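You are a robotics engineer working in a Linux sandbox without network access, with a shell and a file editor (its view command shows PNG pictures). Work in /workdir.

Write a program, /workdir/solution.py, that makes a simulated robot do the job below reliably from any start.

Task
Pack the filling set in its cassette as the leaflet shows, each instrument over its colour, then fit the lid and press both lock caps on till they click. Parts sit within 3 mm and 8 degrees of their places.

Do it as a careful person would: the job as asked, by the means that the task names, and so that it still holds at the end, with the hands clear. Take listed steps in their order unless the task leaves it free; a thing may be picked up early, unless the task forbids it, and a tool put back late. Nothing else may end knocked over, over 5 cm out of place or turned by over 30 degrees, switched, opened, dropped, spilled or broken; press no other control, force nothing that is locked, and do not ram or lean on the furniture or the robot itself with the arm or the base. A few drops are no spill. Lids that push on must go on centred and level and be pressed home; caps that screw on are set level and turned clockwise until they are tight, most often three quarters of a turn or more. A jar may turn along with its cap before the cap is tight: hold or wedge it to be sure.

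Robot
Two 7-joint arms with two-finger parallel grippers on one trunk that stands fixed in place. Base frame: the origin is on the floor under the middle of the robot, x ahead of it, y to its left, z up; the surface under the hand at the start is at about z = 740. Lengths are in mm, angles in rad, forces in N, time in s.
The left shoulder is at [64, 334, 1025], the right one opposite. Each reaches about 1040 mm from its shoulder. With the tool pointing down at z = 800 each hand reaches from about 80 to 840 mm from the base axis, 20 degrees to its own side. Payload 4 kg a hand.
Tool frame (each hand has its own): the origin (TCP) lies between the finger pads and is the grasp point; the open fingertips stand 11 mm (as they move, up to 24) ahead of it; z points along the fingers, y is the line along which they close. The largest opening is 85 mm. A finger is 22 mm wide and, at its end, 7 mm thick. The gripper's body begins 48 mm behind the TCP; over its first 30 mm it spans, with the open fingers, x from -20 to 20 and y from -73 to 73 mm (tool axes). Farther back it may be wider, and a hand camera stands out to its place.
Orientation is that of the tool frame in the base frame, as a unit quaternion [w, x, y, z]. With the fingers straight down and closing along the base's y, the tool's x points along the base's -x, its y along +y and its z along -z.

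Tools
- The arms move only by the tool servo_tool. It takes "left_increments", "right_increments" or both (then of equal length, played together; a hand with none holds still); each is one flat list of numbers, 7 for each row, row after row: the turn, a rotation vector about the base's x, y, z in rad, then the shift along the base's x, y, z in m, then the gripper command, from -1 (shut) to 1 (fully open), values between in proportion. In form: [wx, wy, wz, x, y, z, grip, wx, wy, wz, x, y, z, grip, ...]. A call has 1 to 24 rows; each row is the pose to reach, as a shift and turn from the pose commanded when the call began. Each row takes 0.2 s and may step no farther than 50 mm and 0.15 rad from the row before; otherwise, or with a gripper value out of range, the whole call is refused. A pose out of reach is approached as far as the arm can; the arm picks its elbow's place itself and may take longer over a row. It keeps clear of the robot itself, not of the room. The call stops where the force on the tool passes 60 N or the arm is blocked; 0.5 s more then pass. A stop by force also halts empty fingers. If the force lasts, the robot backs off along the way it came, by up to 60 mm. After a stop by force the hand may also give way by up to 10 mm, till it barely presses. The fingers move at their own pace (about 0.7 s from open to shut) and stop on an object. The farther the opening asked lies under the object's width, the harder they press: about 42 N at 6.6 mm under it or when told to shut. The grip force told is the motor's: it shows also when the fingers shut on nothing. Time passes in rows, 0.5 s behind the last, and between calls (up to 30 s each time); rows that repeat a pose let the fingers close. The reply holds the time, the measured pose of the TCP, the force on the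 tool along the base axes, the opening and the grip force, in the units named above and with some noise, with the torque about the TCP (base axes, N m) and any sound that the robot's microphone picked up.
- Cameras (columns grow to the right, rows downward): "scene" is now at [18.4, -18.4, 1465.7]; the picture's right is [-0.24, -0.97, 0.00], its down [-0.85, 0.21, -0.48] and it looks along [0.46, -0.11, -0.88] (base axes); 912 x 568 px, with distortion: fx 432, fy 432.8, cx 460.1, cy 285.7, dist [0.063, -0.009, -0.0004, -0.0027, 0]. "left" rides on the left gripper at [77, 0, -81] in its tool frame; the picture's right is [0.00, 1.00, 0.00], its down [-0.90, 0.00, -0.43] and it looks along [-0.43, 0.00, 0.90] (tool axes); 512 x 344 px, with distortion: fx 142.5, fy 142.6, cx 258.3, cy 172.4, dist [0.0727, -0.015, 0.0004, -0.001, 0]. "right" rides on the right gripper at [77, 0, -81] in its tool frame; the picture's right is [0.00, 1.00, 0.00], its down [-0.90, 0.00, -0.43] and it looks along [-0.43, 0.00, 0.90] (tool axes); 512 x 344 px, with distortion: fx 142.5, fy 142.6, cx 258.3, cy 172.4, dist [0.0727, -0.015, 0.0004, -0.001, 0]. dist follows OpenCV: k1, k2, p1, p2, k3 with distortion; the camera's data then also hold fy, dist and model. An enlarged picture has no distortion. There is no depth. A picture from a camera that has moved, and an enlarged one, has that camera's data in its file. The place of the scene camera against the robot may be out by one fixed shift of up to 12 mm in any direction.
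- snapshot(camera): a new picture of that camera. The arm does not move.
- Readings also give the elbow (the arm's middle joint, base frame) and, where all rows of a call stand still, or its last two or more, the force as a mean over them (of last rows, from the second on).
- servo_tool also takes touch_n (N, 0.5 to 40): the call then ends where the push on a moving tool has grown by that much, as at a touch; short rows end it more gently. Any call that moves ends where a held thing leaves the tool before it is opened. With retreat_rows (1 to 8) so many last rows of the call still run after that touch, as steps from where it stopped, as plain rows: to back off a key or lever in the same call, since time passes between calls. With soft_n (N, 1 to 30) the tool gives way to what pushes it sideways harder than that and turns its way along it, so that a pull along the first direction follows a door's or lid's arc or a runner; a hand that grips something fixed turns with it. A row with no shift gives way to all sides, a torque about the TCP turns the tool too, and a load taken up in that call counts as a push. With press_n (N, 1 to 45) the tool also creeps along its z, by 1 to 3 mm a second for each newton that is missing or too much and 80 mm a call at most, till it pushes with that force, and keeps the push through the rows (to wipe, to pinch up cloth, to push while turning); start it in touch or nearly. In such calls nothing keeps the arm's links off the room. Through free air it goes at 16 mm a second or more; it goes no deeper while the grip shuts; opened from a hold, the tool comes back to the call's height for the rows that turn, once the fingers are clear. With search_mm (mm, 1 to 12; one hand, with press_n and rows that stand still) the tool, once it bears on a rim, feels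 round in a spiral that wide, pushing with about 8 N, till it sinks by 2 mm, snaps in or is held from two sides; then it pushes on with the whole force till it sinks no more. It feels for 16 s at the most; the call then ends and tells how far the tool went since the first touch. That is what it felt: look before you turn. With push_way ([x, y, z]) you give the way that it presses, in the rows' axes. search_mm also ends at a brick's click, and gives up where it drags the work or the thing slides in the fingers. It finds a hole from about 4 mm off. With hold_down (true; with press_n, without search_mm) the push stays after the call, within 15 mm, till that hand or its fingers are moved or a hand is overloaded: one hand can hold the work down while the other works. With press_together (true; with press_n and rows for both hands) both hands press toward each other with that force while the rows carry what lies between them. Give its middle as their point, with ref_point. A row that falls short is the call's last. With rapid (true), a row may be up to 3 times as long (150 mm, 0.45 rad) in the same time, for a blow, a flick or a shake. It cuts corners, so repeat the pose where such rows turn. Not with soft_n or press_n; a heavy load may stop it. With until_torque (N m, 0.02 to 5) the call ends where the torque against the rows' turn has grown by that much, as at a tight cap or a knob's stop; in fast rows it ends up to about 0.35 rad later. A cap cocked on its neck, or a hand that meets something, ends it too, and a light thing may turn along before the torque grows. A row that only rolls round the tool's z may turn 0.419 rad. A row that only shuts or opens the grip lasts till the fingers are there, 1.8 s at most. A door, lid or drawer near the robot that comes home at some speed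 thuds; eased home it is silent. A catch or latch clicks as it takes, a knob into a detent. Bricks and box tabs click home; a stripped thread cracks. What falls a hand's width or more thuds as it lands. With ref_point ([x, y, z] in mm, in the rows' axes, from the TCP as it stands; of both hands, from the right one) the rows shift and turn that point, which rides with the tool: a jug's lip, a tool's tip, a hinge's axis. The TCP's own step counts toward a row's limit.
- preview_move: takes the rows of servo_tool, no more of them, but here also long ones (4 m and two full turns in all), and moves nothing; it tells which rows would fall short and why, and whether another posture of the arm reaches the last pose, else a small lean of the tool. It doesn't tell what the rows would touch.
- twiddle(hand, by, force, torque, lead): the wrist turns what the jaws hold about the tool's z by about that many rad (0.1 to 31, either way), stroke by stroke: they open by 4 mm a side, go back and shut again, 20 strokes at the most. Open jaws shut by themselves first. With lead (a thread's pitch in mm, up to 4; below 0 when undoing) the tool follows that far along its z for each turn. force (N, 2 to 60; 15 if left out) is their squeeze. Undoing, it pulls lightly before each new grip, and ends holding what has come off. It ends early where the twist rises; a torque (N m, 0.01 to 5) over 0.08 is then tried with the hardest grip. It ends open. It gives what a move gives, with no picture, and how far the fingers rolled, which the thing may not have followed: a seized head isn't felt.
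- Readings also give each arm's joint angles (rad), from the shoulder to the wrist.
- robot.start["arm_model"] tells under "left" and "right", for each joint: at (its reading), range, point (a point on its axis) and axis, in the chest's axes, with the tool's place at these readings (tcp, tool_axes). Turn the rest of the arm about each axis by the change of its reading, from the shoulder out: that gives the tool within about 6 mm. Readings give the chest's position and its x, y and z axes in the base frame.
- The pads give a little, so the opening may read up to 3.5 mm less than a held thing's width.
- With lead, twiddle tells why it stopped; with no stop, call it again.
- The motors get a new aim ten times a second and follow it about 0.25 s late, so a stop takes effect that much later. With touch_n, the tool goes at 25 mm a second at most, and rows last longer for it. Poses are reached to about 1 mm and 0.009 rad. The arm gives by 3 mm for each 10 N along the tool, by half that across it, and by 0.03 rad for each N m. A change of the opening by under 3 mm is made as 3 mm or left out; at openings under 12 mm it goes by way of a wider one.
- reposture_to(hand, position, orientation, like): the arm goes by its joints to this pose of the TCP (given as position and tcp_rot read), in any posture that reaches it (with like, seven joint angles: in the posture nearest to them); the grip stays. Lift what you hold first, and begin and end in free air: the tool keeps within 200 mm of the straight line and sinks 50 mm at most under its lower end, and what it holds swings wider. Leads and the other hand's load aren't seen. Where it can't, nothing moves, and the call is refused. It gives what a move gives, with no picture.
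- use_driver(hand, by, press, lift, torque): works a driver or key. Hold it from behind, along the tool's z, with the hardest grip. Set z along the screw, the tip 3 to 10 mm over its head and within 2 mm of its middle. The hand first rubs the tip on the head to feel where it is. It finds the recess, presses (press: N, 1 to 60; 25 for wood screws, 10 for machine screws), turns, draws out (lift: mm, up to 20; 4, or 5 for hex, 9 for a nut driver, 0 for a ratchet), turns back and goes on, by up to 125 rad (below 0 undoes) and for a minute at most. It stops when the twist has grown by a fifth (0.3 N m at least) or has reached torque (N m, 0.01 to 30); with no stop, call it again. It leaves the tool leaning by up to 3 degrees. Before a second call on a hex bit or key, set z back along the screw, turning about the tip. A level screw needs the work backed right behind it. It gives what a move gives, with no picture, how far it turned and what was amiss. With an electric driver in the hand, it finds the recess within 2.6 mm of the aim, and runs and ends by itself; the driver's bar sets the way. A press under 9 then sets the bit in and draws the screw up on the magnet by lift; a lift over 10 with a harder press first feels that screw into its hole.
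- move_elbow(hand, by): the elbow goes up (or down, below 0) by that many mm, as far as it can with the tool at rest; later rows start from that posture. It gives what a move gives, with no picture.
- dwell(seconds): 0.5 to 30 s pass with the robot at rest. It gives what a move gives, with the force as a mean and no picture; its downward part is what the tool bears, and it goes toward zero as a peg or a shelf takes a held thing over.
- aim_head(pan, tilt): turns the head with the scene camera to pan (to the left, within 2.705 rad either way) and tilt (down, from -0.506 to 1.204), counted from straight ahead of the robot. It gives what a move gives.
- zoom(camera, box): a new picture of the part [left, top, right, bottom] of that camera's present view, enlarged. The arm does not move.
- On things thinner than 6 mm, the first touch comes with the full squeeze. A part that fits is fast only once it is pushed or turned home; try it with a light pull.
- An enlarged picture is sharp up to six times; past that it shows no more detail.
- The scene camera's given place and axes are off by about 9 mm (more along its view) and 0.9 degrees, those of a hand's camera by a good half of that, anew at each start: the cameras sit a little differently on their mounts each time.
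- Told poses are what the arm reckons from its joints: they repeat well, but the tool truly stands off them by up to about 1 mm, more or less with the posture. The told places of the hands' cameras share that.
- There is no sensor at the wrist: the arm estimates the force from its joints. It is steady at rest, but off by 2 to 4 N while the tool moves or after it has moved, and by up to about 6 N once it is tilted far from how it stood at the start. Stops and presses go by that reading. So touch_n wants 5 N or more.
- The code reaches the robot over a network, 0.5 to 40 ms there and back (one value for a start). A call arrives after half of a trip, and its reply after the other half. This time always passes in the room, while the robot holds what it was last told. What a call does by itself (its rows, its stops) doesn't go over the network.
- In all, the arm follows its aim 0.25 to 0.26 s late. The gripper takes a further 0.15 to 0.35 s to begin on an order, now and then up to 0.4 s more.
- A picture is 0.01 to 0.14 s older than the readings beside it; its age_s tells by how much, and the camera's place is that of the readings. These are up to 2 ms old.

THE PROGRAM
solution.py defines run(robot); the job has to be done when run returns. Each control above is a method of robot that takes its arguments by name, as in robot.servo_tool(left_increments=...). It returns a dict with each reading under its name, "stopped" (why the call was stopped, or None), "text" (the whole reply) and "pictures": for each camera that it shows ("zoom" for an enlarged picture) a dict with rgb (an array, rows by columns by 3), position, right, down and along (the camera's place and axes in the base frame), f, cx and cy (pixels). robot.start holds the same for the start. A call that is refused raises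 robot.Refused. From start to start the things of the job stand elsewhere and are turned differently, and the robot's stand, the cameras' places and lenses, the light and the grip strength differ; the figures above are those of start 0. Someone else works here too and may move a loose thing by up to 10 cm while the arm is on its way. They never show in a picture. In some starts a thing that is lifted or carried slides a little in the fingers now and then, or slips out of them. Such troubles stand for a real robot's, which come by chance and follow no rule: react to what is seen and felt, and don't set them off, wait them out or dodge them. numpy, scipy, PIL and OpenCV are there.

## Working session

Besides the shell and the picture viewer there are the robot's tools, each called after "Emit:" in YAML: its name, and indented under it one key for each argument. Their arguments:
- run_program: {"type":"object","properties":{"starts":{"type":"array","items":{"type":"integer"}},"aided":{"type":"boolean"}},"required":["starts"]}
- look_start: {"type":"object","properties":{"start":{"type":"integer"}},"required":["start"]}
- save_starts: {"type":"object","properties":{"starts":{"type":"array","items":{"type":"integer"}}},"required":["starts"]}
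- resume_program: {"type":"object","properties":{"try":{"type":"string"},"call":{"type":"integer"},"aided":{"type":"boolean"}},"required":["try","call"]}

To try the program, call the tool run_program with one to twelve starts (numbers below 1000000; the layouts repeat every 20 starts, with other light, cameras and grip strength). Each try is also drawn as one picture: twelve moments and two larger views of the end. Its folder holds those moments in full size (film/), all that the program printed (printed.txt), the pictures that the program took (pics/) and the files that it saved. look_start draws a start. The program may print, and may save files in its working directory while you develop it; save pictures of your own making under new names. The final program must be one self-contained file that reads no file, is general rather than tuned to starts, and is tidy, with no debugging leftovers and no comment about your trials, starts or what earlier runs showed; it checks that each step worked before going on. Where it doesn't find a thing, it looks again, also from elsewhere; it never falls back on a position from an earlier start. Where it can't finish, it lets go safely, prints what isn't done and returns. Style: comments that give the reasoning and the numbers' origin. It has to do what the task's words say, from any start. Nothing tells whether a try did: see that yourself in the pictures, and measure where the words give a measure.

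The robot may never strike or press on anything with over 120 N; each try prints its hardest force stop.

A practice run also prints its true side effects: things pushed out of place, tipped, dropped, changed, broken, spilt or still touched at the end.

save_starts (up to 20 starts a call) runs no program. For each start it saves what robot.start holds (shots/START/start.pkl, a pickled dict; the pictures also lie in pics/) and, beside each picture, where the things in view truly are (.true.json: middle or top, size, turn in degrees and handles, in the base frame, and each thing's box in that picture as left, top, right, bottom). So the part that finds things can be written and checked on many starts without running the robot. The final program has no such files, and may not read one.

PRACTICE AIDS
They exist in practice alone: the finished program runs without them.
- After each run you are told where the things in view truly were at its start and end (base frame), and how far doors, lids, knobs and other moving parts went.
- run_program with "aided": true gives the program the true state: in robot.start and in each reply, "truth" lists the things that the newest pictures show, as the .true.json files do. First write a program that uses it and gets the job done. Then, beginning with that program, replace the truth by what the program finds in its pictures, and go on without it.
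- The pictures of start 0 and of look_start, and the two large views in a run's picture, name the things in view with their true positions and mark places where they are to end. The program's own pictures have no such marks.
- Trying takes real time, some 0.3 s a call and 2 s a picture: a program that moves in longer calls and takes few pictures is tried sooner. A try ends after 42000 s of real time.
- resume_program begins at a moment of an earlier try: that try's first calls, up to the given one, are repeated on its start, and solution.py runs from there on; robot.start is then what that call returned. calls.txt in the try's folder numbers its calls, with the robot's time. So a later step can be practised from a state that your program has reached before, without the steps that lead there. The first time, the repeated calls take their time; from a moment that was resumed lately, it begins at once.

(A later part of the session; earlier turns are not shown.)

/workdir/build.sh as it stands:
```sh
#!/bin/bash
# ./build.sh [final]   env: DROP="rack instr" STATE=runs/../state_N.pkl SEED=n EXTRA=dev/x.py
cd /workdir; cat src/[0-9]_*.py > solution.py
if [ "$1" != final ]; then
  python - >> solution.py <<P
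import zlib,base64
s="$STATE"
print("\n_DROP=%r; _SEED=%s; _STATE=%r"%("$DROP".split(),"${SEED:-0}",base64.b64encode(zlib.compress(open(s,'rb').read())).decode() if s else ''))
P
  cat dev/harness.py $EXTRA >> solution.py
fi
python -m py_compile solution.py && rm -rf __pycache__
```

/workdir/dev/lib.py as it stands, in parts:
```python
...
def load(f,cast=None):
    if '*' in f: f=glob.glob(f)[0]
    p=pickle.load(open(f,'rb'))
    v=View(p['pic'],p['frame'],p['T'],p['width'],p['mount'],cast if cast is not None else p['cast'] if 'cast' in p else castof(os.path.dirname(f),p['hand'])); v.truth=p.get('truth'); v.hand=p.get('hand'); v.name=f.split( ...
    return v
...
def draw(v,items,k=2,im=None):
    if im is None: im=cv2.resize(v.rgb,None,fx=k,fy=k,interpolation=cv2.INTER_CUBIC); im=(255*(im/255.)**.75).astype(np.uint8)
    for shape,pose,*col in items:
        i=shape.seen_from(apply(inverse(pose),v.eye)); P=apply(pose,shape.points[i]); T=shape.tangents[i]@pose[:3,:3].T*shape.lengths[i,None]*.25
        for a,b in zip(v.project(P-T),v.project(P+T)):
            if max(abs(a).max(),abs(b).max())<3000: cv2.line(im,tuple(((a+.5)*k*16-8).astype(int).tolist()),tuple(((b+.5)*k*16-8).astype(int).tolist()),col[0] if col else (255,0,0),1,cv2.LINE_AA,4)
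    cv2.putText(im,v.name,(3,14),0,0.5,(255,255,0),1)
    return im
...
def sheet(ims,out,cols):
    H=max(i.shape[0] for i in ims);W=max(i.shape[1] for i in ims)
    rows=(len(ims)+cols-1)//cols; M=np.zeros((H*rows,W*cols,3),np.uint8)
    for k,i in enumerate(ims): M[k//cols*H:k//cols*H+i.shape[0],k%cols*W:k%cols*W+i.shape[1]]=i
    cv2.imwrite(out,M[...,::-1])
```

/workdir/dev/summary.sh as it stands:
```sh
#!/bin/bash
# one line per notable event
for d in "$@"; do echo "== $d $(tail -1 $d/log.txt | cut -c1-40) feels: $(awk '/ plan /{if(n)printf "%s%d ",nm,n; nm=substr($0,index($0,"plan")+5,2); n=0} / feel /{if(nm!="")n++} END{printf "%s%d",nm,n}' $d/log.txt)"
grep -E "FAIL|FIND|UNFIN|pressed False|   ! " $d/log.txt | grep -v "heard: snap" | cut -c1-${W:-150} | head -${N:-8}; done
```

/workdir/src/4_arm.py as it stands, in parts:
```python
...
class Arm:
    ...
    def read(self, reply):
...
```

Emit:
run_program:
  starts: [137,134,128,121]
  aided: true

```text
start 137: the program ran to its end; ended at 935 s after 688 calls; force stops 0; side effects: none; picture: runs/019_start137/film.png
truly, at the start (base frame, mm): small bur holder middle [444.0, -139.0, 762.0], turned 11.0 degrees; small steel pot middle [325.0, 10.0, 751.0], turned 87.0 degrees; indicator card middle [391.0, -100.0, 762.0], turned -90.0 degrees; notched rack middle [438.0, 20.0, 759.0], turned 0.0 degrees; notched rack middle [388.0, 20.0, 759.0], turned 0.0 degrees; red handled mirror middle [461.0, -291.0, 763.0], turned -90.0 degrees; orange handled probe middle [551.0, -290.0, 763.0], turned -90.0 degrees; yellow handled probe middle [640.0, -289.0, 763.0], turned -90.0 degrees; green handled excavator middle [416.0, -277.0, 763.0], turned -90.0 degrees; blue handled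 plugger middle [596.0, -277.0, 763.0], turned -90.0 degrees; purple handled burnisher middle [506.0, -277.0, 763.0], turned -90.0 degrees; slotted steel lid middle [549.0, 203.0, 760.0], turned 0.0 degrees; lock cap middle [401.0, 248.0, 757.0], turned -26.0 degrees; lock cap middle [402.0, 149.0, 757.0], turned 36.0 degrees; work board middle [516.0, -35.0, 751.0], turned -90.0 degrees; filling set cassette middle [574.0, -35.0, 771.0], turned -90.0 degrees
truly, at the end (base frame, mm): small bur holder middle [651.0, 21.0, 765.0], turned -89.0 degrees; small steel pot middle [651.0, -98.0, 765.0], turned 72.0 degrees; notched rack middle [559.0, 7.0, 762.0], turned 90.0 degrees; notched rack middle [560.0, -77.0, 762.0], turned 90.0 degrees; red handled mirror middle [500.0, -49.0, 766.0], turned -90.0 degrees; orange handled probe middle [524.0, -49.0, 766.0], turned -90.0 degrees; yellow handled probe middle [547.0, -47.0, 766.0], turned -90.0 degrees; green handled excavator middle [572.0, -35.0, 766.0], turned -90.0 degrees; blue handled plugger middle [595.0, -35.0, 766.0], turned -90.0 degrees; purple handled burnisher middle [620.0, -35.0, 766.0], turned -90.0 degrees; slotted steel lid middle [574.0, -34.0, 790.0], turned -90.0 degrees; lock cap middle [574.0, 76.0, 791.0], turned -58.0 degrees; lock cap middle [575.0, -146.0, 791.0], turned 37.0 degrees; linen tub middle [816.0, 360.0, 782.0], turned -90.0 degrees; orange t-shirt middle [825.0, 370.0, 779.0], its own corners (two of the hem, then the upper outer ends) [[744.0, 375.0, 746.0], [820.0, 393.0, 745.0], [841.0, 272.0, 745.0], [764.0, 443.0, 747.0]], the middle of its top edge [917.0, 318.0, 746.0], 17% lying open; work board middle [516.0, -35.0, 751.0], turned -90.0 degrees
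The set is packed and locked.

start 134: the program ran to its end; ended at 757 s after 643 calls; force stops 0; side effects: none; picture: runs/019_start134/film.png
truly, at the start (base frame, mm): small bur holder middle [425.0, -53.0, 762.0], turned -5.0 degrees; small steel pot middle [317.0, -135.0, 751.0], turned 82.0 degrees; indicator card middle [391.0, -50.0, 762.0], turned -90.0 degrees; notched rack middle [438.0, 70.0, 759.0], turned 0.0 degrees; notched rack middle [388.0, 70.0, 759.0], turned 0.0 degrees; red handled mirror middle [461.0, -241.0, 763.0], turned -90.0 degrees; orange handled probe middle [551.0, -240.0, 763.0], turned -90.0 degrees; yellow handled probe middle [640.0, -239.0, 763.0], turned -90.0 degrees; green handled excavator middle [416.0, -227.0, 763.0], turned -90.0 degrees; blue handled plugger middle [596.0, -227.0, 763.0], turned -90.0 degrees; purple handled burnisher middle [506.0, -227.0, 763.0], turned -90.0 degrees; slotted steel lid middle [549.0, 253.0, 760.0], turned 0.0 degrees; lock cap middle [405.0, 268.0, 757.0], turned 89.0 degrees; lock cap middle [392.0, 183.0, 757.0], turned 47.0 degrees; work board middle [516.0, 15.0, 751.0], turned -90.0 degrees; filling set cassette middle [574.0, 15.0, 771.0], turned -90.0 degrees
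truly, at the end (base frame, mm): small bur holder middle [650.0, 71.0, 765.0], turned 90.0 degrees; small steel pot middle [651.0, -48.0, 765.0], turned 156.0 degrees; indicator card middle [651.0, 10.0, 765.0], turned -90.0 degrees; notched rack middle [559.0, 57.0, 762.0], turned -90.0 degrees; notched rack middle [560.0, -26.0, 762.0], turned -90.0 degrees; red handled mirror middle [499.0, 1.0, 766.0], turned -90.0 degrees; orange handled probe middle [524.0, 2.0, 766.0], turned -90.0 degrees; yellow handled probe middle [546.0, 3.0, 766.0], turned -90.0 degrees; green handled excavator middle [571.0, 15.0, 766.0], turned -90.0 degrees; blue handled plugger middle [596.0, 14.0, 766.0], turned -90.0 degrees; purple handled burnisher middle [619.0, 15.0, 766.0], turned -90.0 degrees; slotted steel lid middle [574.0, 16.0, 790.0], turned -90.0 degrees; lock cap middle [574.0, 126.0, 791.0], turned 63.0 degrees; lock cap middle [574.0, -96.0, 791.0], turned 46.0 degrees; linen tub middle [816.0, 410.0, 782.0], turned -90.0 degrees; orange t-shirt middle [825.0, 420.0, 779.0], its own corners (two of the hem, then the upper outer ends) [[744.0, 425.0, 746.0], [820.0, 443.0, 745.0], [841.0, 322.0, 745.0], [764.0, 493.0, 747.0]], the middle of its top edge [917.0, 368.0, 746.0], 17% lying open
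The set is packed and locked.

start 128: the program ran to its end; ended at 654 s after 537 calls; force stops 0; side effects: none; picture: runs/019_start128/film.png
truly, at the start (base frame, mm): small bur holder middle [375.0, -157.0, 762.0], turned -135.0 degrees; small steel pot middle [293.0, -153.0, 756.0], turned -33.0 degrees; indicator card middle [341.0, -150.0, 762.0], turned -90.0 degrees; notched rack middle [388.0, -30.0, 759.0], turned 0.0 degrees; notched rack middle [338.0, -30.0, 759.0], turned 0.0 degrees; red handled mirror middle [411.0, -341.0, 763.0], turned -90.0 degrees; orange handled probe middle [501.0, -340.0, 763.0], turned -90.0 degrees; yellow handled probe middle [590.0, -340.0, 763.0], turned -90.0 degrees; green handled excavator middle [366.0, -327.0, 763.0], turned -90.0 degrees; blue handled plugger middle [546.0, -327.0, 763.0], turned -90.0 degrees; purple handled burnisher middle [456.0, -327.0, 763.0], turned -90.0 degrees; slotted steel lid middle [499.0, 153.0, 760.0], turned 0.0 degrees; lock cap middle [341.0, 171.0, 757.0], turned 101.0 degrees; lock cap middle [351.0, 122.0, 757.0], turned -63.0 degrees; work board middle [466.0, -85.0, 751.0], turned -90.0 degrees; filling set cassette middle [524.0, -85.0, 771.0], turned -90.0 degrees
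truly, at the end (base frame, mm): small bur holder middle [602.0, -29.0, 765.0], turned -90.0 degrees; small steel pot middle [601.0, -148.0, 765.0], turned -123.0 degrees; indicator card middle [601.0, -91.0, 765.0], turned -90.0 degrees; notched rack middle [510.0, -126.0, 762.0], turned -90.0 degrees; notched rack middle [510.0, -43.0, 762.0], turned -90.0 degrees; red handled mirror middle [450.0, -99.0, 766.0], turned -90.0 degrees; orange handled probe middle [474.0, -98.0, 766.0], turned -90.0 degrees; yellow handled probe middle [497.0, -97.0, 766.0], turned -90.0 degrees; green handled excavator middle [522.0, -85.0, 766.0], turned -90.0 degrees; blue handled plugger middle [546.0, -85.0, 766.0], turned -90.0 degrees; purple handled burnisher middle [570.0, -85.0, 766.0], turned -90.0 degrees; slotted steel lid middle [525.0, -85.0, 790.0], turned -90.0 degrees; lock cap middle [524.0, 26.0, 791.0], turned 100.0 degrees; lock cap middle [525.0, -196.0, 791.0], turned -93.0 degrees; orange t-shirt middle [775.0, 320.0, 779.0], its own corners (two of the hem, then the upper outer ends) [[694.0, 325.0, 746.0], [770.0, 343.0, 745.0], [791.0, 222.0, 745.0], [714.0, 393.0, 747.0]], the middle of its top edge [867.0, 267.0, 746.0], 17% lying open; linen tub middle [766.0, 310.0, 782.0], turned -90.0 degrees
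The set is packed and locked.

start 121: the program ran to its end; ended at 612 s after 516 calls; force stops 0; side effects: none; picture: runs/019_start121/film.png
truly, at the start (base frame, mm): small bur holder middle [320.0, 125.0, 762.0], turned 171.0 degrees; small steel pot middle [243.0, 4.0, 756.0], turned 150.0 degrees; indicator card middle [291.0, -100.0, 762.0], turned -90.0 degrees; notched rack middle [338.0, 20.0, 759.0], turned 0.0 degrees; notched rack middle [288.0, 20.0, 759.0], turned 0.0 degrees; red handled mirror middle [361.0, -291.0, 763.0], turned -90.0 degrees; orange handled probe middle [451.0, -290.0, 763.0], turned -90.0 degrees; yellow handled probe middle [540.0, -289.0, 763.0], turned -90.0 degrees; green handled excavator middle [316.0, -277.0, 763.0], turned -90.0 degrees; blue handled plugger middle [496.0, -277.0, 763.0], turned -90.0 degrees; purple handled burnisher middle [406.0, -277.0, 763.0], turned -90.0 degrees; slotted steel lid middle [470.0, 264.0, 760.0], turned -92.0 degrees; lock cap middle [287.0, 264.0, 757.0], turned -105.0 degrees; lock cap middle [281.0, 174.0, 757.0], turned 37.0 degrees; filling set cassette middle [474.0, -35.0, 771.0], turned -90.0 degrees; work board middle [416.0, -35.0, 751.0], turned -90.0 degrees
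truly, at the end (base frame, mm): small bur holder middle [551.0, 21.0, 765.0], turned -90.0 degrees; small steel pot middle [552.0, -99.0, 765.0], turned -32.0 degrees; indicator card middle [551.0, -40.0, 765.0], turned -90.0 degrees; notched rack middle [459.0, -76.0, 762.0], turned -90.0 degrees; notched rack middle [459.0, 7.0, 762.0], turned -90.0 degrees; red handled mirror middle [400.0, -48.0, 766.0], turned -90.0 degrees; orange handled probe middle [423.0, -48.0, 766.0], turned -90.0 degrees; yellow handled probe middle [446.0, -47.0, 766.0], turned -90.0 degrees; green handled excavator middle [471.0, -34.0, 766.0], turned -90.0 degrees; blue handled plugger middle [495.0, -34.0, 766.0], turned -90.0 degrees; purple handled burnisher middle [519.0, -35.0, 766.0], turned -90.0 degrees; slotted steel lid middle [474.0, -34.0, 790.0], turned -90.0 degrees; lock cap middle [474.0, -145.0, 791.0], turned -58.0 degrees; lock cap middle [474.0, 77.0, 791.0], turned 98.0 degrees; orange t-shirt middle [725.0, 370.0, 779.0], its own corners (two of the hem, then the upper outer ends) [[644.0, 375.0, 746.0], [720.0, 393.0, 745.0], [741.0, 272.0, 745.0], [664.0, 443.0, 747.0]], the middle of its top edge [817.0, 318.0, 746.0], 17% lying open; linen tub middle [716.0, 360.0, 782.0], turned -90.0 degrees
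The set is packed and locked.
```

```bash
cd /workdir && W=200 N=14 dev/summary.sh runs/019_*
```

```text
== runs/019_start121 [ 516  612.0] end 1079s feels: no1 no3 re1 or1 ye1 gr1 bl1 pu1 ca2 po1 bu1 li1 lo3 lo3
[ 333  411.9]    ! preview_move None ['left hand would fall short: row 7, 8, 9 (row 7: joint 7 at its end (1 is at the shoulder); short by 1.0 mm and 0.087 rad; another posture of the arm reaches the 
[ 334  411.9]    ! preview_move None ['left hand would fall short: row 7, 8, 9 (row 7: joint 7 at its end (1 is at the shoulder); short by 1.0 mm and 0.087 rad; another posture of the arm reaches the 
== runs/019_start128 [ 537  654.2] end 1119s feels: no1 no1 re1 or1 ye1 gr1 bl1 pu1 ca2 po1 po1 bu1 li1 lo3 lo3
[ 115  196.9] FIND pot (-224.5,-67.2,-4.2|-174.5 t32) [([-231, -68, 6], -33.0, 33)]
== runs/019_start134 [ 643  757.2] end 1262s feels: no8 no1 re3 or1 ye1 gr1 bl1 pu1 ca3 po1 po1 po1 bu3 li1 lo3 lo3
[ 548  659.8] TAKE FAILED lock cap
[ 552  663.6] FIND lock cap (-140.0,200.0,0.0|0.0 t0) [([-169, 253, 7], 89.0, 0), ([-140, 200, 7], 46.0, 0)]
== runs/019_start137 [ 688  934.8] end 1504s feels: no1 no1 re1 or1 ye1 gr1 bl1 pu1 ca2 po1 po1 po1 bu1 bu2 li1 lo3 lo3
[ 178  315.7] FIND pot (-236.5,44.6,1.0|178.4 t90) [([-249, 45, 1], 87.0, 90)]
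[ 401  559.9]    ! preview_move None ['right hand would fall short: row 5, 6, 7 (row 5: joint 6, 7 at its end (1 is at the shoulder); short by 5.0 mm and 0.209 rad; another posture of the arm reaches 
[ 436  616.9] TAKE FAILED pot
[ 445  629.6] FIND pot (-198.6,-154.4,11.0|89.1 t90) [([-198, -143, 11], 0.0, 90)]
```

View /workdir/runs/019_start137/film.png

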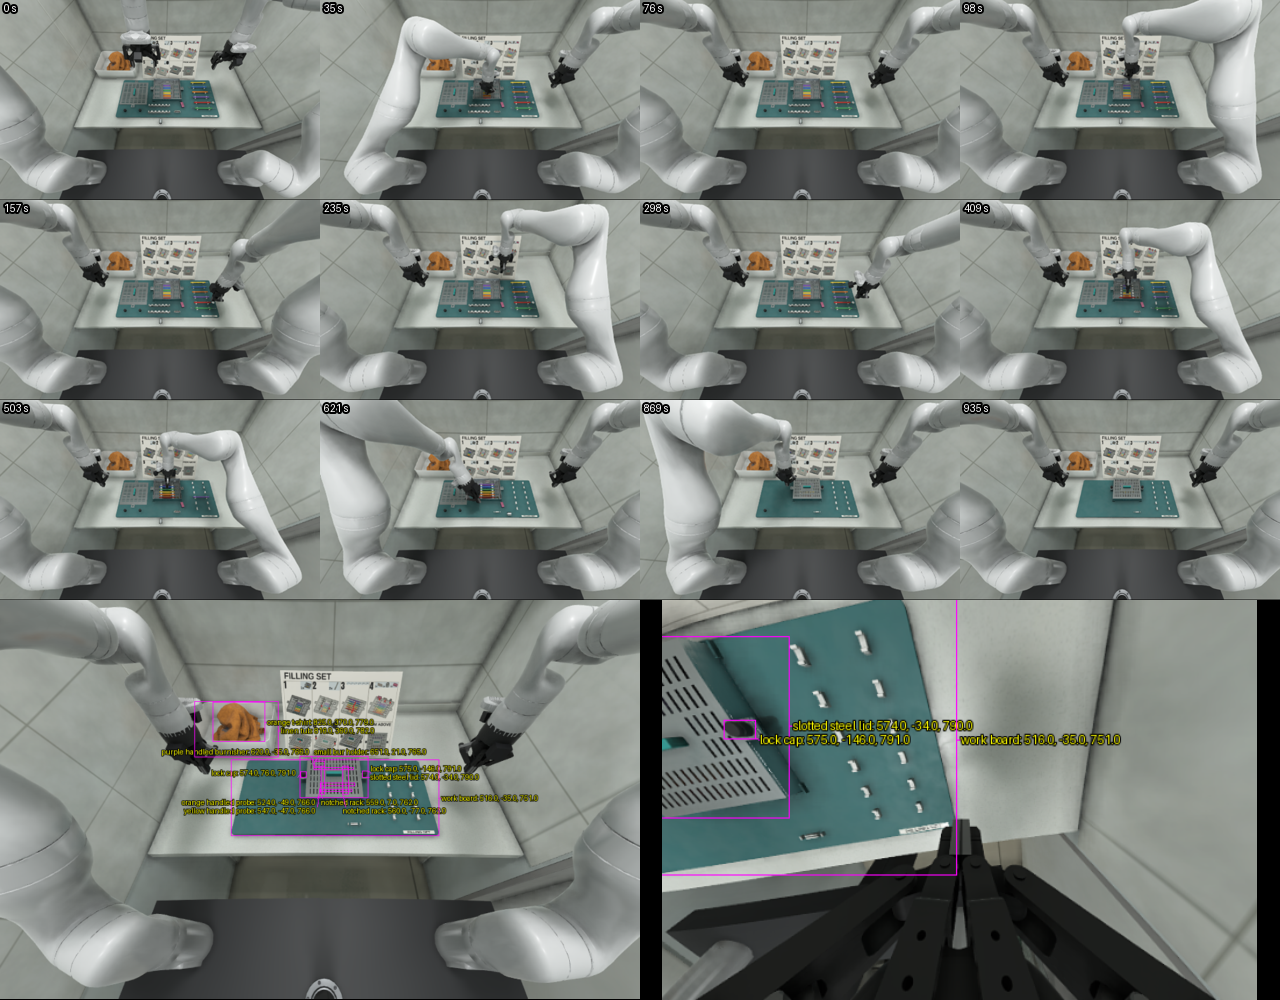

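```bash
cd /workdir && ls runs/019_start121/state_* runs/019_start128/state_* | xargs -n1 basename | tr '\n' ' '; echo; grep -E " plan " runs/019_start121/log.txt | cut -c1-120; sed -n 60,80p runs/019_start121/calls.txt | cut -c1-100; grep -h -B12 -A14 "left the tool" runs/01[2-5]*/log.txt | grep -E "plan|left the tool|FIND|UNFIN" | cut -c1-170
```

```text
state_118.pkl state_160.pkl state_186.pkl state_210.pkl state_234.pkl state_258.pkl state_282.pkl state_306.pkl state_330.pkl state_364.pkl state_398.pkl state_422.pkl state_468.pkl state_92.pkl state_115.pkl state_140.pkl state_166.pkl state_192.pkl state_216.pkl state_240.pkl state_264.pkl state_288.pkl state_312.pkl state_336.pkl state_361.pkl state_386.pkl state_414.pkl state_441.pkl state_490.pkl 
[  93  127.8] plan notched rack right (-136.1,55.2,0.0|90.3 t0) (-15.0,-42.0,2.5|-0.0 t0) w 12 lean 0 0
[ 119  185.1] plan notched rack right (-185.8,55.1,0.0|90.0 t0) (-15.0,42.0,2.5|-0.0 t0) w 12 lean 0 0
[ 161  226.8] plan red instrument right (-112.5,-241.9,13.0|-90.1 t0) (-75.0,0.0,15.5|-90.0 t0) w 9 lean 23 23
[ 187  255.1] plan orange instrument right (-22.5,-241.6,13.0|-90.0 t0) (-51.0,0.0,15.5|-90.0 t0) w 9 lean 11 11
[ 211  280.5] plan yellow instrument right (67.6,-241.5,13.0|-90.1 t0) (-27.0,0.0,15.5|-90.0 t0) w 9 lean 11 11
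[ 235  305.8] plan green instrument right (-157.5,-241.6,13.0|-90.0 t0) (-3.0,0.0,15.5|-90.0 t0) w 9 lean 11 11
[ 259  331.0] plan blue instrument right (22.5,-241.7,13.0|-90.1 t0) (21.0,0.0,15.5|-90.0 t0) w 9 lean 11 11
[ 283  356.1] plan purple instrument right (-67.7,-241.7,13.0|-90.1 t0) (45.0,0.0,15.5|-90.0 t0) w 9 lean 11 11
[ 307  381.3] plan card right (-183.1,-64.6,0.0|-90.1 t0) (77.0,-6.0,2.5|-90.0 t0) w 1.8 lean 0 0
[ 335  411.9] plan pot left (-223.8,39.9,-4.2|5.6 t32) (77.0,-64.0,2.5|180.0 t0) w 22 lean 2 30
[ 365  447.2] plan bur holder left (-154.1,160.6,0.0|-9.2 t0) (77.0,56.0,2.5|90.0 t0) w 40 lean 0 0
[ 399  488.7] plan lid left (-3.7,299.2,0.0|-91.7 t0) (0.0,0.0,30.0|-90.0 t0) w 12 lean 0 0
[ 423  512.4] plan lock cap left (-186.9,299.3,0.0|0.0 t0) (0.0,-111.0,35.0|30.0 t0) w 18 lean 15 15
[ 470  565.9] plan lock cap left (-193.0,209.7,0.0|-30.0 t0) (0.0,111.0,35.0|30.0 t0) w 18 lean 15 15
60 91.6 s servo_tool
61 92.3 s servo_tool
62 93.0 s servo_tool
63 93.7 s servo_tool
64 94.4 s servo_tool
65 95.1 s servo_tool
66 95.8 s servo_tool
67 96.5 s servo_tool
68 97.2 s servo_tool
69 98.0 s servo_tool
70 98.7 s servo_tool
71 100.0 s servo_tool
72 101.7 s servo_tool
73 104.2 s servo_tool
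74 104.2 s zoom
75 105.9 s servo_tool
76 107.6 s servo_tool
77 107.6 s zoom
78 109.4 s servo_tool
79 110.9 s servo_tool
80 110.9 s zoom
[ 142  259.5] plan red instrument right (-112.5,-242.3,13.0|-90.1 t0) (-75.0,0.0,15.0|-90.0 t0) w 9 lean 20 20
[ 148  269.7]    ! servo_tool stopped in row 1 (right hand): the held thing left the tool; the commanded pose is now the measured one ['stopped in row 1 (right hand): the
[ 155  276.6] FIND red instrument (-112.9,-242.4,13.0|-90.1 t0) [([-114, -256, 13], -90.0, 0)]
[ 156  276.6] plan red instrument right (-112.9,-242.4,13.0|-90.1 t0) (-75.0,0.0,15.0|-90.0 t0) w 9 lean 20 20
[ 165  281.1] plan red instrument right (-112.9,-242.1,13.0|-90.1 t0) (-75.0,0.0,15.0|-90.0 t0) w 9 lean 20 20
[ 172  291.9]    ! servo_tool stopped in row 5 (right hand): the held thing left the tool; the commanded pose is now the measured one ['stopped in row 5 (right hand): the
[ 179  298.2] FIND red instrument (-111.8,-241.6,13.0|-90.1 t0) [([-113, -256, 13], -90.0, 45)]
[ 180  298.2] plan red instrument right (-111.8,-241.6,13.0|-90.1 t0) (-75.0,0.0,15.0|-90.0 t0) w 9 lean 20 20
[ 484  586.7]    ! servo_tool stopped in row 5 (right hand): the held thing left the tool; the commanded pose is now the measured one ['stopped in row 5 (right hand): the
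[ 166  240.8] plan yellow instrument right (67.6,-241.7,13.0|-89.9 t0) (-27.0,0.0,15.0|-90.0 t0) w 9 lean 0 0
[ 173  249.7]    ! servo_tool stopped in row 4 (right hand): the held thing left the tool; the commanded pose is now the measured one ['stopped in row 4 (right hand): the
[ 180  256.0] FIND yellow instrument (68.0,-242.0,13.0|-90.1 t0) [([66, -255, 13], -90.0, 0)]
[ 181  256.0] plan yellow instrument right (68.0,-242.0,13.0|-90.1 t0) (-27.0,0.0,15.0|-90.0 t0) w 9 lean 0 0
[ 311  384.2]    ! servo_tool stopped in row 4 (right hand): the held thing left the tool; the commanded pose is now the measured one ['stopped in row 4 (right hand): the
[ 318  390.9] FIND red instrument (-117.5,-58.0,4.5|-91.2 t0) [([-118, -72, 5], -91.0, 0)]
[ 159  244.6] FIND notched rack (-15.7,-41.8,2.5|0.1 t0) [([-15, -42, 12], -90.0, 0), ([-186, 55, 9], 0.0, 0)]
[ 160  244.6] plan notched rack right (-185.8,55.0,0.0|89.9 t0) (-15.0,42.0,2.5|-0.0 t0) w 12 lean 0 0
[ 168  262.3]    ! servo_tool stopped in row 7 (right hand): the held thing left the tool; the commanded pose is now the measured one ['stopped in row 7 (right hand): the
[ 205  296.6] plan red instrument right (-113.3,-242.2,13.0|-90.0 t0) (-75.0,0.0,15.0|-90.0 t0) w 9 lean 20 20
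[ 211  306.7]    ! servo_tool stopped in row 1 (right hand): the held thing left the tool; the commanded pose is now the measured one ['stopped in row 1 (right hand): the
[ 218  313.0] FIND red instrument (-114.1,-241.9,13.0|-90.0 t0) [([-114, -256, 13], -90.0, 0)]
[ 219  313.0] plan red instrument right (-114.1,-241.9,13.0|-90.0 t0) (-75.0,0.0,15.0|-90.0 t0) w 9 lean 20 20
```

```bash
cd /workdir && sed -n 90,96p runs/019_start121/calls.txt; head -3 runs/019_start121/calls.txt; STATE=runs/019_start121/state_92.pkl DROP="rack" SEED=1 ./build.sh
```

```text
90 126.5 s zoom
91 127.8 s servo_tool
92 127.8 s zoom
93 157.8 s preview_move
94 159.6 s servo_tool
95 161.3 s servo_tool
96 161.3 s zoom
1 0.1 s zoom
2 14.2 s reposture_to
3 15.7 s servo_tool
```

Emit:
resume_program:
  try: "019_start121"
  call: 92
  aided: true

```text
start 121: the program ran to its end; ended at 500 s after 212 calls; force stops 0; side effects: none; picture: runs/020_start121/film.png
truly, at the start (base frame, mm): small bur holder middle [320.0, 125.0, 762.0], turned 171.0 degrees; small steel pot middle [243.0, 4.0, 756.0], turned 150.0 degrees; indicator card middle [291.0, -100.0, 762.0], turned -90.0 degrees; notched rack middle [338.0, 20.0, 759.0], turned 0.0 degrees; notched rack middle [288.0, 20.0, 759.0], turned 0.0 degrees; red handled mirror middle [361.0, -291.0, 763.0], turned -90.0 degrees; orange handled probe middle [451.0, -290.0, 763.0], turned -90.0 degrees; yellow handled probe middle [540.0, -289.0, 763.0], turned -90.0 degrees; green handled excavator middle [316.0, -277.0, 763.0], turned -90.0 degrees; blue handled plugger middle [496.0, -277.0, 763.0], turned -90.0 degrees; purple handled burnisher middle [406.0, -277.0, 763.0], turned -90.0 degrees; slotted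 steel lid middle [470.0, 264.0, 760.0], turned -92.0 degrees; lock cap middle [287.0, 264.0, 757.0], turned -105.0 degrees; lock cap middle [281.0, 174.0, 757.0], turned 37.0 degrees; filling set cassette middle [474.0, -35.0, 771.0], turned -90.0 degrees; work board middle [416.0, -35.0, 751.0], turned -90.0 degrees
truly, at the end (base frame, mm): small bur holder middle [320.0, 125.0, 762.0], turned 171.0 degrees; small steel pot middle [243.0, 4.0, 756.0], turned 150.0 degrees; indicator card middle [291.0, -100.0, 762.0], turned -90.0 degrees; notched rack middle [459.0, -77.0, 762.0], turned -90.0 degrees; notched rack middle [352.0, 18.0, 778.0], turned -38.0 degrees; red handled mirror middle [361.0, -291.0, 763.0], turned -90.0 degrees; orange handled probe middle [451.0, -290.0, 763.0], turned -90.0 degrees; yellow handled probe middle [540.0, -289.0, 763.0], turned -90.0 degrees; green handled excavator middle [316.0, -277.0, 763.0], turned -90.0 degrees; blue handled plugger middle [496.0, -277.0, 763.0], turned -90.0 degrees; purple handled burnisher middle [406.0, -277.0, 763.0], turned -90.0 degrees; slotted steel lid middle [470.0, 264.0, 760.0], turned -92.0 degrees; lock cap middle [287.0, 264.0, 757.0], turned -105.0 degrees; lock cap middle [281.0, 174.0, 757.0], turned 37.0 degrees; orange t-shirt middle [725.0, 370.0, 779.0], its own corners (two of the hem, then the upper outer ends) [[644.0, 375.0, 746.0], [720.0, 393.0, 745.0], [741.0, 272.0, 745.0], [664.0, 443.0, 747.0]], the middle of its top edge [817.0, 318.0, 746.0], 17% lying open; linen tub middle [716.0, 360.0, 782.0], turned -90.0 degrees
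Stopped: the notched rack is not to be seen
Not done: notched rack, red instrument, orange instrument, yellow instrument, green instrument, blue instrument, purple instrument, card, pot, bur holder, lid, lock cap, lock cap
```

```bash
cd /workdir && cut -c1-200 runs/020_start121/log.txt | grep -v feel | head -70
```

```text
[  93    0.0] plan notched rack right (-136.1,55.2,0.0|90.3 t0) (-15.0,-42.0,2.5|-0.0 t0) w 12 lean 0 0
[  96  131.6]    follow #1 0.80 (-136.1,55.2,0.0|90.3 t0) -> (-136.0,54.7,0.0|90.0 t0)
[  96  131.6]      true [([-136, 55, 9], 0.0, 0), ([-186, 55, 9], 0.0, 0)]
[  98  133.6]    follow #2 0.78 (-136.0,54.7,0.0|90.0 t0) -> (-136.3,54.7,0.0|90.0 t0)
[  98  133.6]      true [([-136, 55, 9], 0.0, 0), ([-186, 55, 9], 0.0, 0)]
[ 100  136.9]    grip 0 11.6 41.4
[ 103  138.4] DROP
[ 103  138.4] LOWER FAILED notched rack 0.0
[ 104  142.9]    grip 15.5 16.0 0.0
[ 110  148.8] inspect [-75.16   6.07   0.  ] () right
[ 110  148.8]    spot #4 notched rack ['0.49(-77.0,8.1,24.9|48.4 t21)', '0.30(-88.5,-10.3,20.0|52.1 t0)']
[ 114  162.7] inspect [-75.62   8.17  28.67] (np.float64(99.76630257007497),) right
[ 114  162.7]    spot #6 notched rack ['0.52(-76.8,7.9,24.5|48.5 t21)', '0.28(-88.4,-10.8,20.0|53.9 t0)']
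[ 121  176.9] inspect [-70.  70.   0.] () left
[ 121  176.9]    spot #8 notched rack ['0.42(-80.9,11.6,26.0|53.0 t90)', '0.40(-84.1,5.7,8.5|53.6 t90)']
[ 125  189.2] inspect [-77.7    9.15  26.  ] (np.float64(99.76630257007497),) left
[ 125  189.2]    spot #10 notched rack ['0.53(-76.5,7.9,23.9|48.7 t20)', '0.31(-91.0,0.6,6.0|51.0 t90)']
[ 129  196.0] inspect [-80.9    3.35   8.5 ] (np.float64(99.76630257007497),) left
[ 129  196.0]    spot #12 notched rack ['0.54(-76.6,8.1,23.9|48.8 t20)', '0.34(-79.6,14.7,8.5|51.2 t90)']
[ 133  203.1] inspect [-91.37  -9.01  26.  ] (np.float64(99.76630257007497),) left
[ 140  216.2] inspect [-70. -70.   0.] () right
[ 140  216.2]    spot #16 notched rack ['0.48(-76.9,8.2,24.9|48.2 t21)', '0.35(-23.1,-48.7,8.5|-0.1 t90)']
[ 144  229.5] inspect [-75.39   8.16  28.65] (np.float64(99.76630257007497),) right
[ 148  236.8] inspect [-23.1  -44.71   8.5 ] (np.float64(99.76630257007497),) right
[ 155  249.7] inspect [-70. 250.   0.] () left
[ 155  249.7]    spot #22 notched rack ['0.34(-275.4,156.0,-4.0|90.1 t90)', '0.34(-275.5,174.4,-4.0|90.1 t90)']
[ 159  260.1] inspect [-279.41  156.04   -4.  ] (np.float64(99.76630257007497),) left
[ 163  264.5] inspect [-279.48  174.43   -4.  ] (np.float64(99.76630257007497),) left
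[ 170  275.3] inspect [ -70. -250.    0.] () right
[ 174  285.7] inspect [-279.97 -154.54   -4.  ] (np.float64(99.76630257007497),) right
[ 178  290.3] inspect [-280.11 -129.8    -4.  ] (np.float64(99.76630257007497),) right
[ 182  294.7] inspect [-279.97 -172.03   -4.  ] (np.float64(99.76630257007497),) right
[ 182  294.7] FIND notched rack (-76.6,8.1,23.9|48.8 t20) [([-73, 8, 33], -41.0, 20), ([-186, 55, 9], 0.0, 0)]
[ 183  294.7] plan notched rack right (-76.6,8.1,23.9|48.8 t20) (-15.0,-42.0,2.5|-0.0 t0) w 12 lean 20 0
[ 185  299.1]    follow #35 0.68 (-76.6,8.1,23.9|48.8 t20) -> (-76.5,8.0,23.9|48.5 t20)
[ 185  299.1]      true [([-73, 8, 33], -41.0, 20), ([-186, 55, 9], 0.0, 0)]
[ 187  300.4]    follow #36 0.67 (-76.5,8.0,23.9|48.5 t20) -> (-76.6,8.0,23.9|48.5 t20)
[ 187  300.4]      true [([-73, 8, 33], -41.0, 20), ([-186, 55, 9], 0.0, 0)]
[ 189  303.8]    grip 0 11.6 41.8
[ 193  308.5]    follow #37 0.83 (0.0,0.0,0.0|-0.0 t0) -> (-0.2,0.0,0.0|-0.0 t0)
[ 193  308.5]      inhand 0.61 [0.2, 1.2, -0.2, 0.1, -0.4, -0.0] slid 0.63 [0.3, 1.4, -0.5, -0.6, -0.6, 0.1]
[ 193  308.5]      held (-14.4,-41.8,60.5|-0.0 t0) [-14.4 -41.8  64.5] 11.6 [([-14, -42, 70], -90.0, 1), ([-186, 55, 9], 0.0, 0)]
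[ 204  319.2]    grip 15.5 15.2 0.1
[ 207  321.6]    follow #38 0.66 (-15.0,-42.0,2.5|-0.0 t0) -> (-15.1,-41.8,2.5|-0.0 t0)
[ 207  321.6]      true [([-15, -42, 12], -90.0, 0), ([-186, 55, 9], 0.0, 0)]
[ 207  321.6] packed notched rack (-15.1,-41.8,2.5|-0.0 t0)
[ 208  321.6] plan notched rack right (-185.8,55.1,0.0|90.0 t0) (-15.0,42.0,2.5|-0.0 t0) w 12 lean 0 0
[ 211  325.7]    follow #39 0.81 (-185.8,55.1,0.0|90.0 t0) -> (-186.0,54.6,0.0|90.0 t0)
[ 211  325.7]      true [([-15, -42, 12], -90.0, 0), ([-186, 55, 9], 0.0, 0)]
[ 213  327.7]    follow #40 0.79 (-186.0,54.6,0.0|90.0 t0) -> (-186.0,54.5,0.0|90.0 t0)
[ 213  327.7]      true [([-15, -42, 12], -90.0, 0), ([-186, 55, 9], 0.0, 0)]
[ 215  331.0]    grip 0 11.6 41.2
[ 218  332.7] DROP
[ 218  332.7] LOWER FAILED notched rack 0.0
[ 219  336.8]    grip 15.5 16.0 0.0
[ 225  342.6] inspect [-100.42   48.61    0.  ] () right
[ 229  355.9] inspect [-16.78  31.98   8.5 ] (np.float64(99.76630257007497),) right
[ 229  355.9]    spot #44 notched rack ['0.36(-16.5,35.4,8.5|-0.0 t90)', '0.33(-8.1,49.3,8.5|0.0 t90)']
[ 233  363.2] inspect [-118.37   46.5     6.  ] (np.float64(99.76630257007497),) right
[ 237  368.4] inspect [ -6.72 -87.7   26.  ] (np.float64(99.76630257007497),) right
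[ 237  368.4]    spot #48 notched rack ['0.33(-24.1,-53.0,8.5|-0.6 t90)', '0.31(-12.3,-54.2,13.0|0.0 t90)']
[ 244  382.5] inspect [-70.  70.   0.] () left
[ 244  382.5]    spot #50 notched rack ['0.41(-113.5,48.5,26.3|-6.0 t83)', '0.35(-15.4,35.7,13.0|0.0 t90)']
[ 248  396.1] inspect [-116.85   50.59   26.76] (np.float64(99.76630257007497),) left
[ 248  396.1]    spot #52 notched rack ['0.40(-109.3,57.2,6.0|57.7 t90)', '0.36(-127.3,29.0,6.0|57.4 t90)']
[ 252  400.7] inspect [-15.36  31.73  13.  ] (np.float64(99.76630257007497),) left
[ 252  400.7]    spot #54 notched rack ['0.34(-16.5,48.2,8.5|0.0 t90)', '0.30(-15.6,34.8,8.5|0.9 t90)']
[ 256  407.4] inspect [-28.41  31.67  13.  ] (np.float64(99.76630257007497),) left
[ 256  407.4]    spot #56 notched rack ['0.37(-8.6,34.3,8.5|0.0 t90)', '0.34(-25.4,34.3,8.5|0.0 t90)']
[ 263  421.2] inspect [-70. -70.   0.] () right
```

View /workdir/runs/020_start121/film.png

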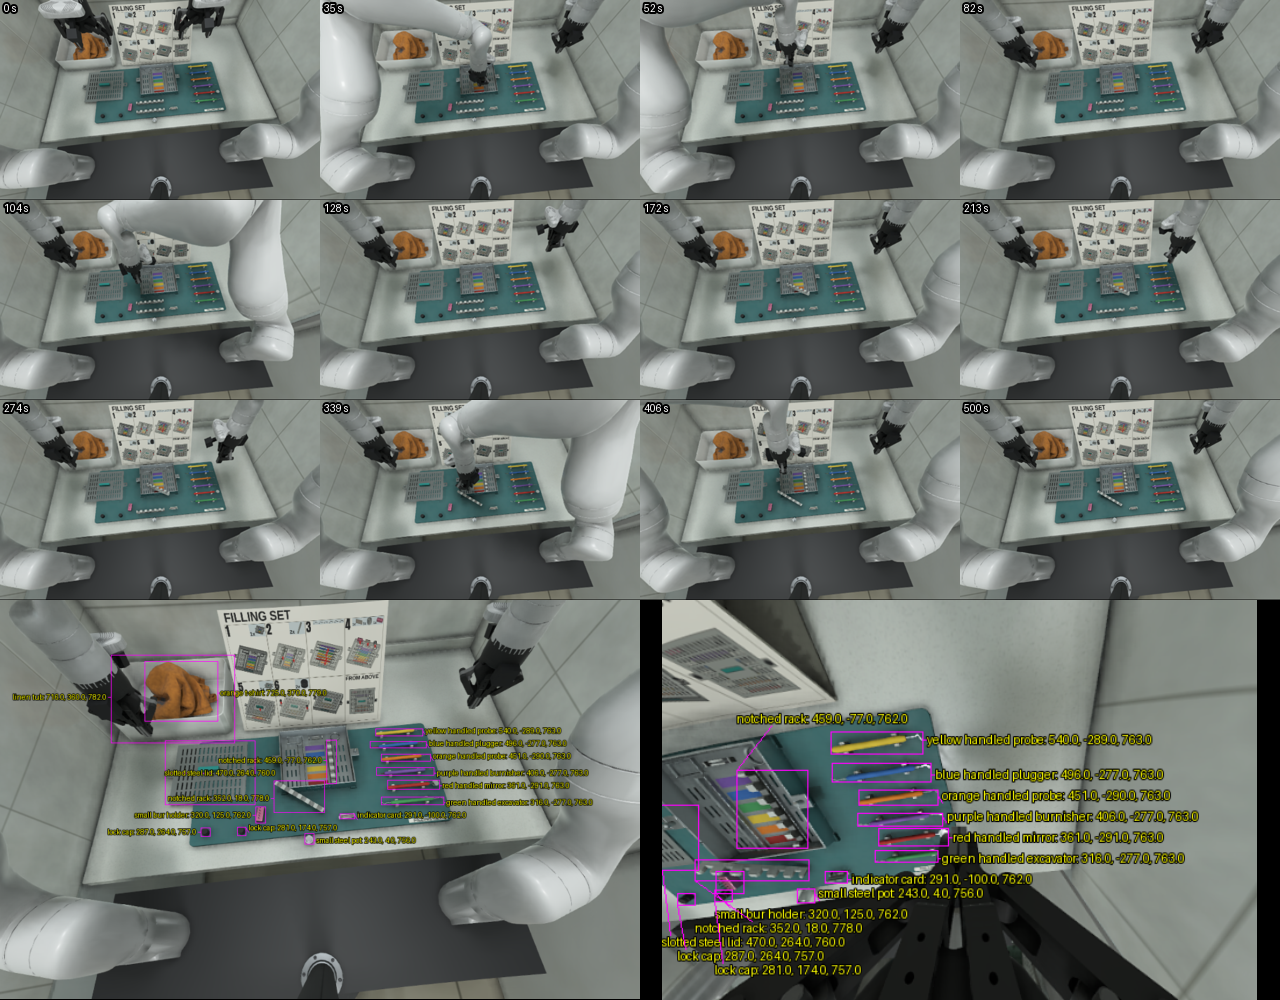

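```bash
cd /workdir && for d in runs/0{07,08,10,11,12,13,14,15,18,19}_*; do f=$d/log.txt; [ -f $f ] || f=$d/printed.txt; n=$(grep -c "left the tool" $f); echo -n "${d#runs/}:$n "; done; echo; for d in runs/0{10,11,12,13,14,15,18,19}_*; do f=$d/log.txt; [ -f $f ] || continue; grep -B4 -A1 "left the tool" $f | grep -E "grip 0|left the tool|MOVE FAILED|feel|held \(" | cut -c1-90 | sed "s/^/${d#runs/} /"; done | cut -c1-110
cat > /tmp/a.py <<'P'
exec(open('/workdir/dev/lib.py').read())
d='runs/020_start121/'
sheet([draw(load(d+f'{n:03d}_*.pkl'),[],1) for n in (41,42,49,50,51,52)],'/tmp/a.png',2)
P
OMP_NUM_THREADS=1 python /tmp/a.py
```

```text
007_start20:0 007_start22:0 007_start23:0 007_start24:0 007_start25:0 007_start26:0 008_start22:0 010_start21:0 010_start28:0 010_start30:0 010_start32:0 010_start34:0 010_start35:0 010_start37:0 010_start39:0 011_start40:0 012_start41:0 012_start43:0 012_start48:0 012_start50:0 012_start52:0 012_start54:0 012_start55:0 012_start57:0 012_start59:0 013_start60:0 013_start70:0 013_start72:0 014_start61:1 014_start63:0 014_start68:0 014_start74:2 014_start77:0 014_start79:1 015_start81:1 015_start88:0 015_start90:1 015_start94:0 015_start97:1 015_start99:0 018_start110:1 018_start115:0 018_start117:0 019_start121:0 019_start128:0 019_start134:0 019_start137:0 
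014_start61 [ 148  269.7]    ! servo_tool stopped in row 1 (right hand): the held thing left the tool;
014_start61 [ 148  269.7]    grip 0 0.0 30.5
014_start74 [ 171  290.6]    grip 0 10.0 19.8
014_start74 [ 172  291.9]    ! servo_tool stopped in row 5 (right hand): the held thing left the tool;
014_start74 [ 172  291.9]    MOVE FAILED [-0.25  0.16 -0.59] [-0.06 -0.03  0.09] [-0.028, 0.794, -0.37
014_start74 [ 472  575.5]    feel 9.87 off [ 0.43 -0.11] lag 1.85 F [-1.1, 1.1, 2.9] w 1.5
014_start74 [ 477  579.8]    feel 9.67 off [ 0.31 -0.09] lag 1.71 F [0.1, 1.0, 3.2] w 1.5
014_start74 [ 482  584.1]    feel 9.77 off [ 0.11 -0.21] lag 1.6 F [-1.5, -0.5, 1.9] w 1.5
014_start74 [ 484  586.7]    ! servo_tool stopped in row 5 (right hand): the held thing left the tool;
014_start74 [ 484  586.7]    MOVE FAILED [ 0.44 -0.05  0.29] [-0.19  0.37 -0.04] [0.447, 1.173, -0.295
014_start79 [ 172  248.5]    grip 0 9.2 35.3
014_start79 [ 173  249.7]    ! servo_tool stopped in row 4 (right hand): the held thing left the tool;
014_start79 [ 173  249.7]    MOVE FAILED [-0.38  0.57 -0.78] [ 0.06  0.06 -0.03] [-0.021, 1.131, -0.35
015_start81 [ 292  367.3]    feel 2.45 off [ 0.86 -0.18] lag 2.45 F [3.2, -0.8, 9.9] w 9.5
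015_start81 [ 301  374.8]    feel 2.35 off [-0.26 -0.28] lag 2.35 F [-1.0, -1.1, 6.5] w 9.1
015_start81 [ 308  380.7]    feel 6.05 off [ 1.04 -0.08] lag 2.05 F [1.0, -0.9, 4.1] w 9.1
015_start81 [ 311  384.2]    ! servo_tool stopped in row 4 (right hand): the held thing left the tool;
015_start81 [ 311  384.2]    MOVE FAILED [ 17.14 121.66  -0.27] [ 0.39 -0.05 -0.15] [0.234, 0.667, -0.
015_start90 [ 166  258.9]    grip 0 11.5 24.1
015_start90 [ 168  262.3]    ! servo_tool stopped in row 7 (right hand): the held thing left the tool;
015_start90 [ 168  262.3]    MOVE FAILED [-77.15   5.77   0.43] [-0.    0.35 40.87] [0.965, 0.621, 0.2
015_start97 [ 211  306.7]    ! servo_tool stopped in row 1 (right hand): the held thing left the tool;
015_start97 [ 211  306.7]    grip 0 0.0 22.5
018_start110 [ 433  569.9]    grip 0 12.0 39.7
018_start110 [ 434  571.4]    ! servo_tool stopped in row 6 (left hand): the held thing left the tool; 
018_start110 [ 434  571.4]    MOVE FAILED [ 0.29 -0.13  1.01] [-0.08 -0.03 -0.37] [0.496, 0.518, 0.26, 
```

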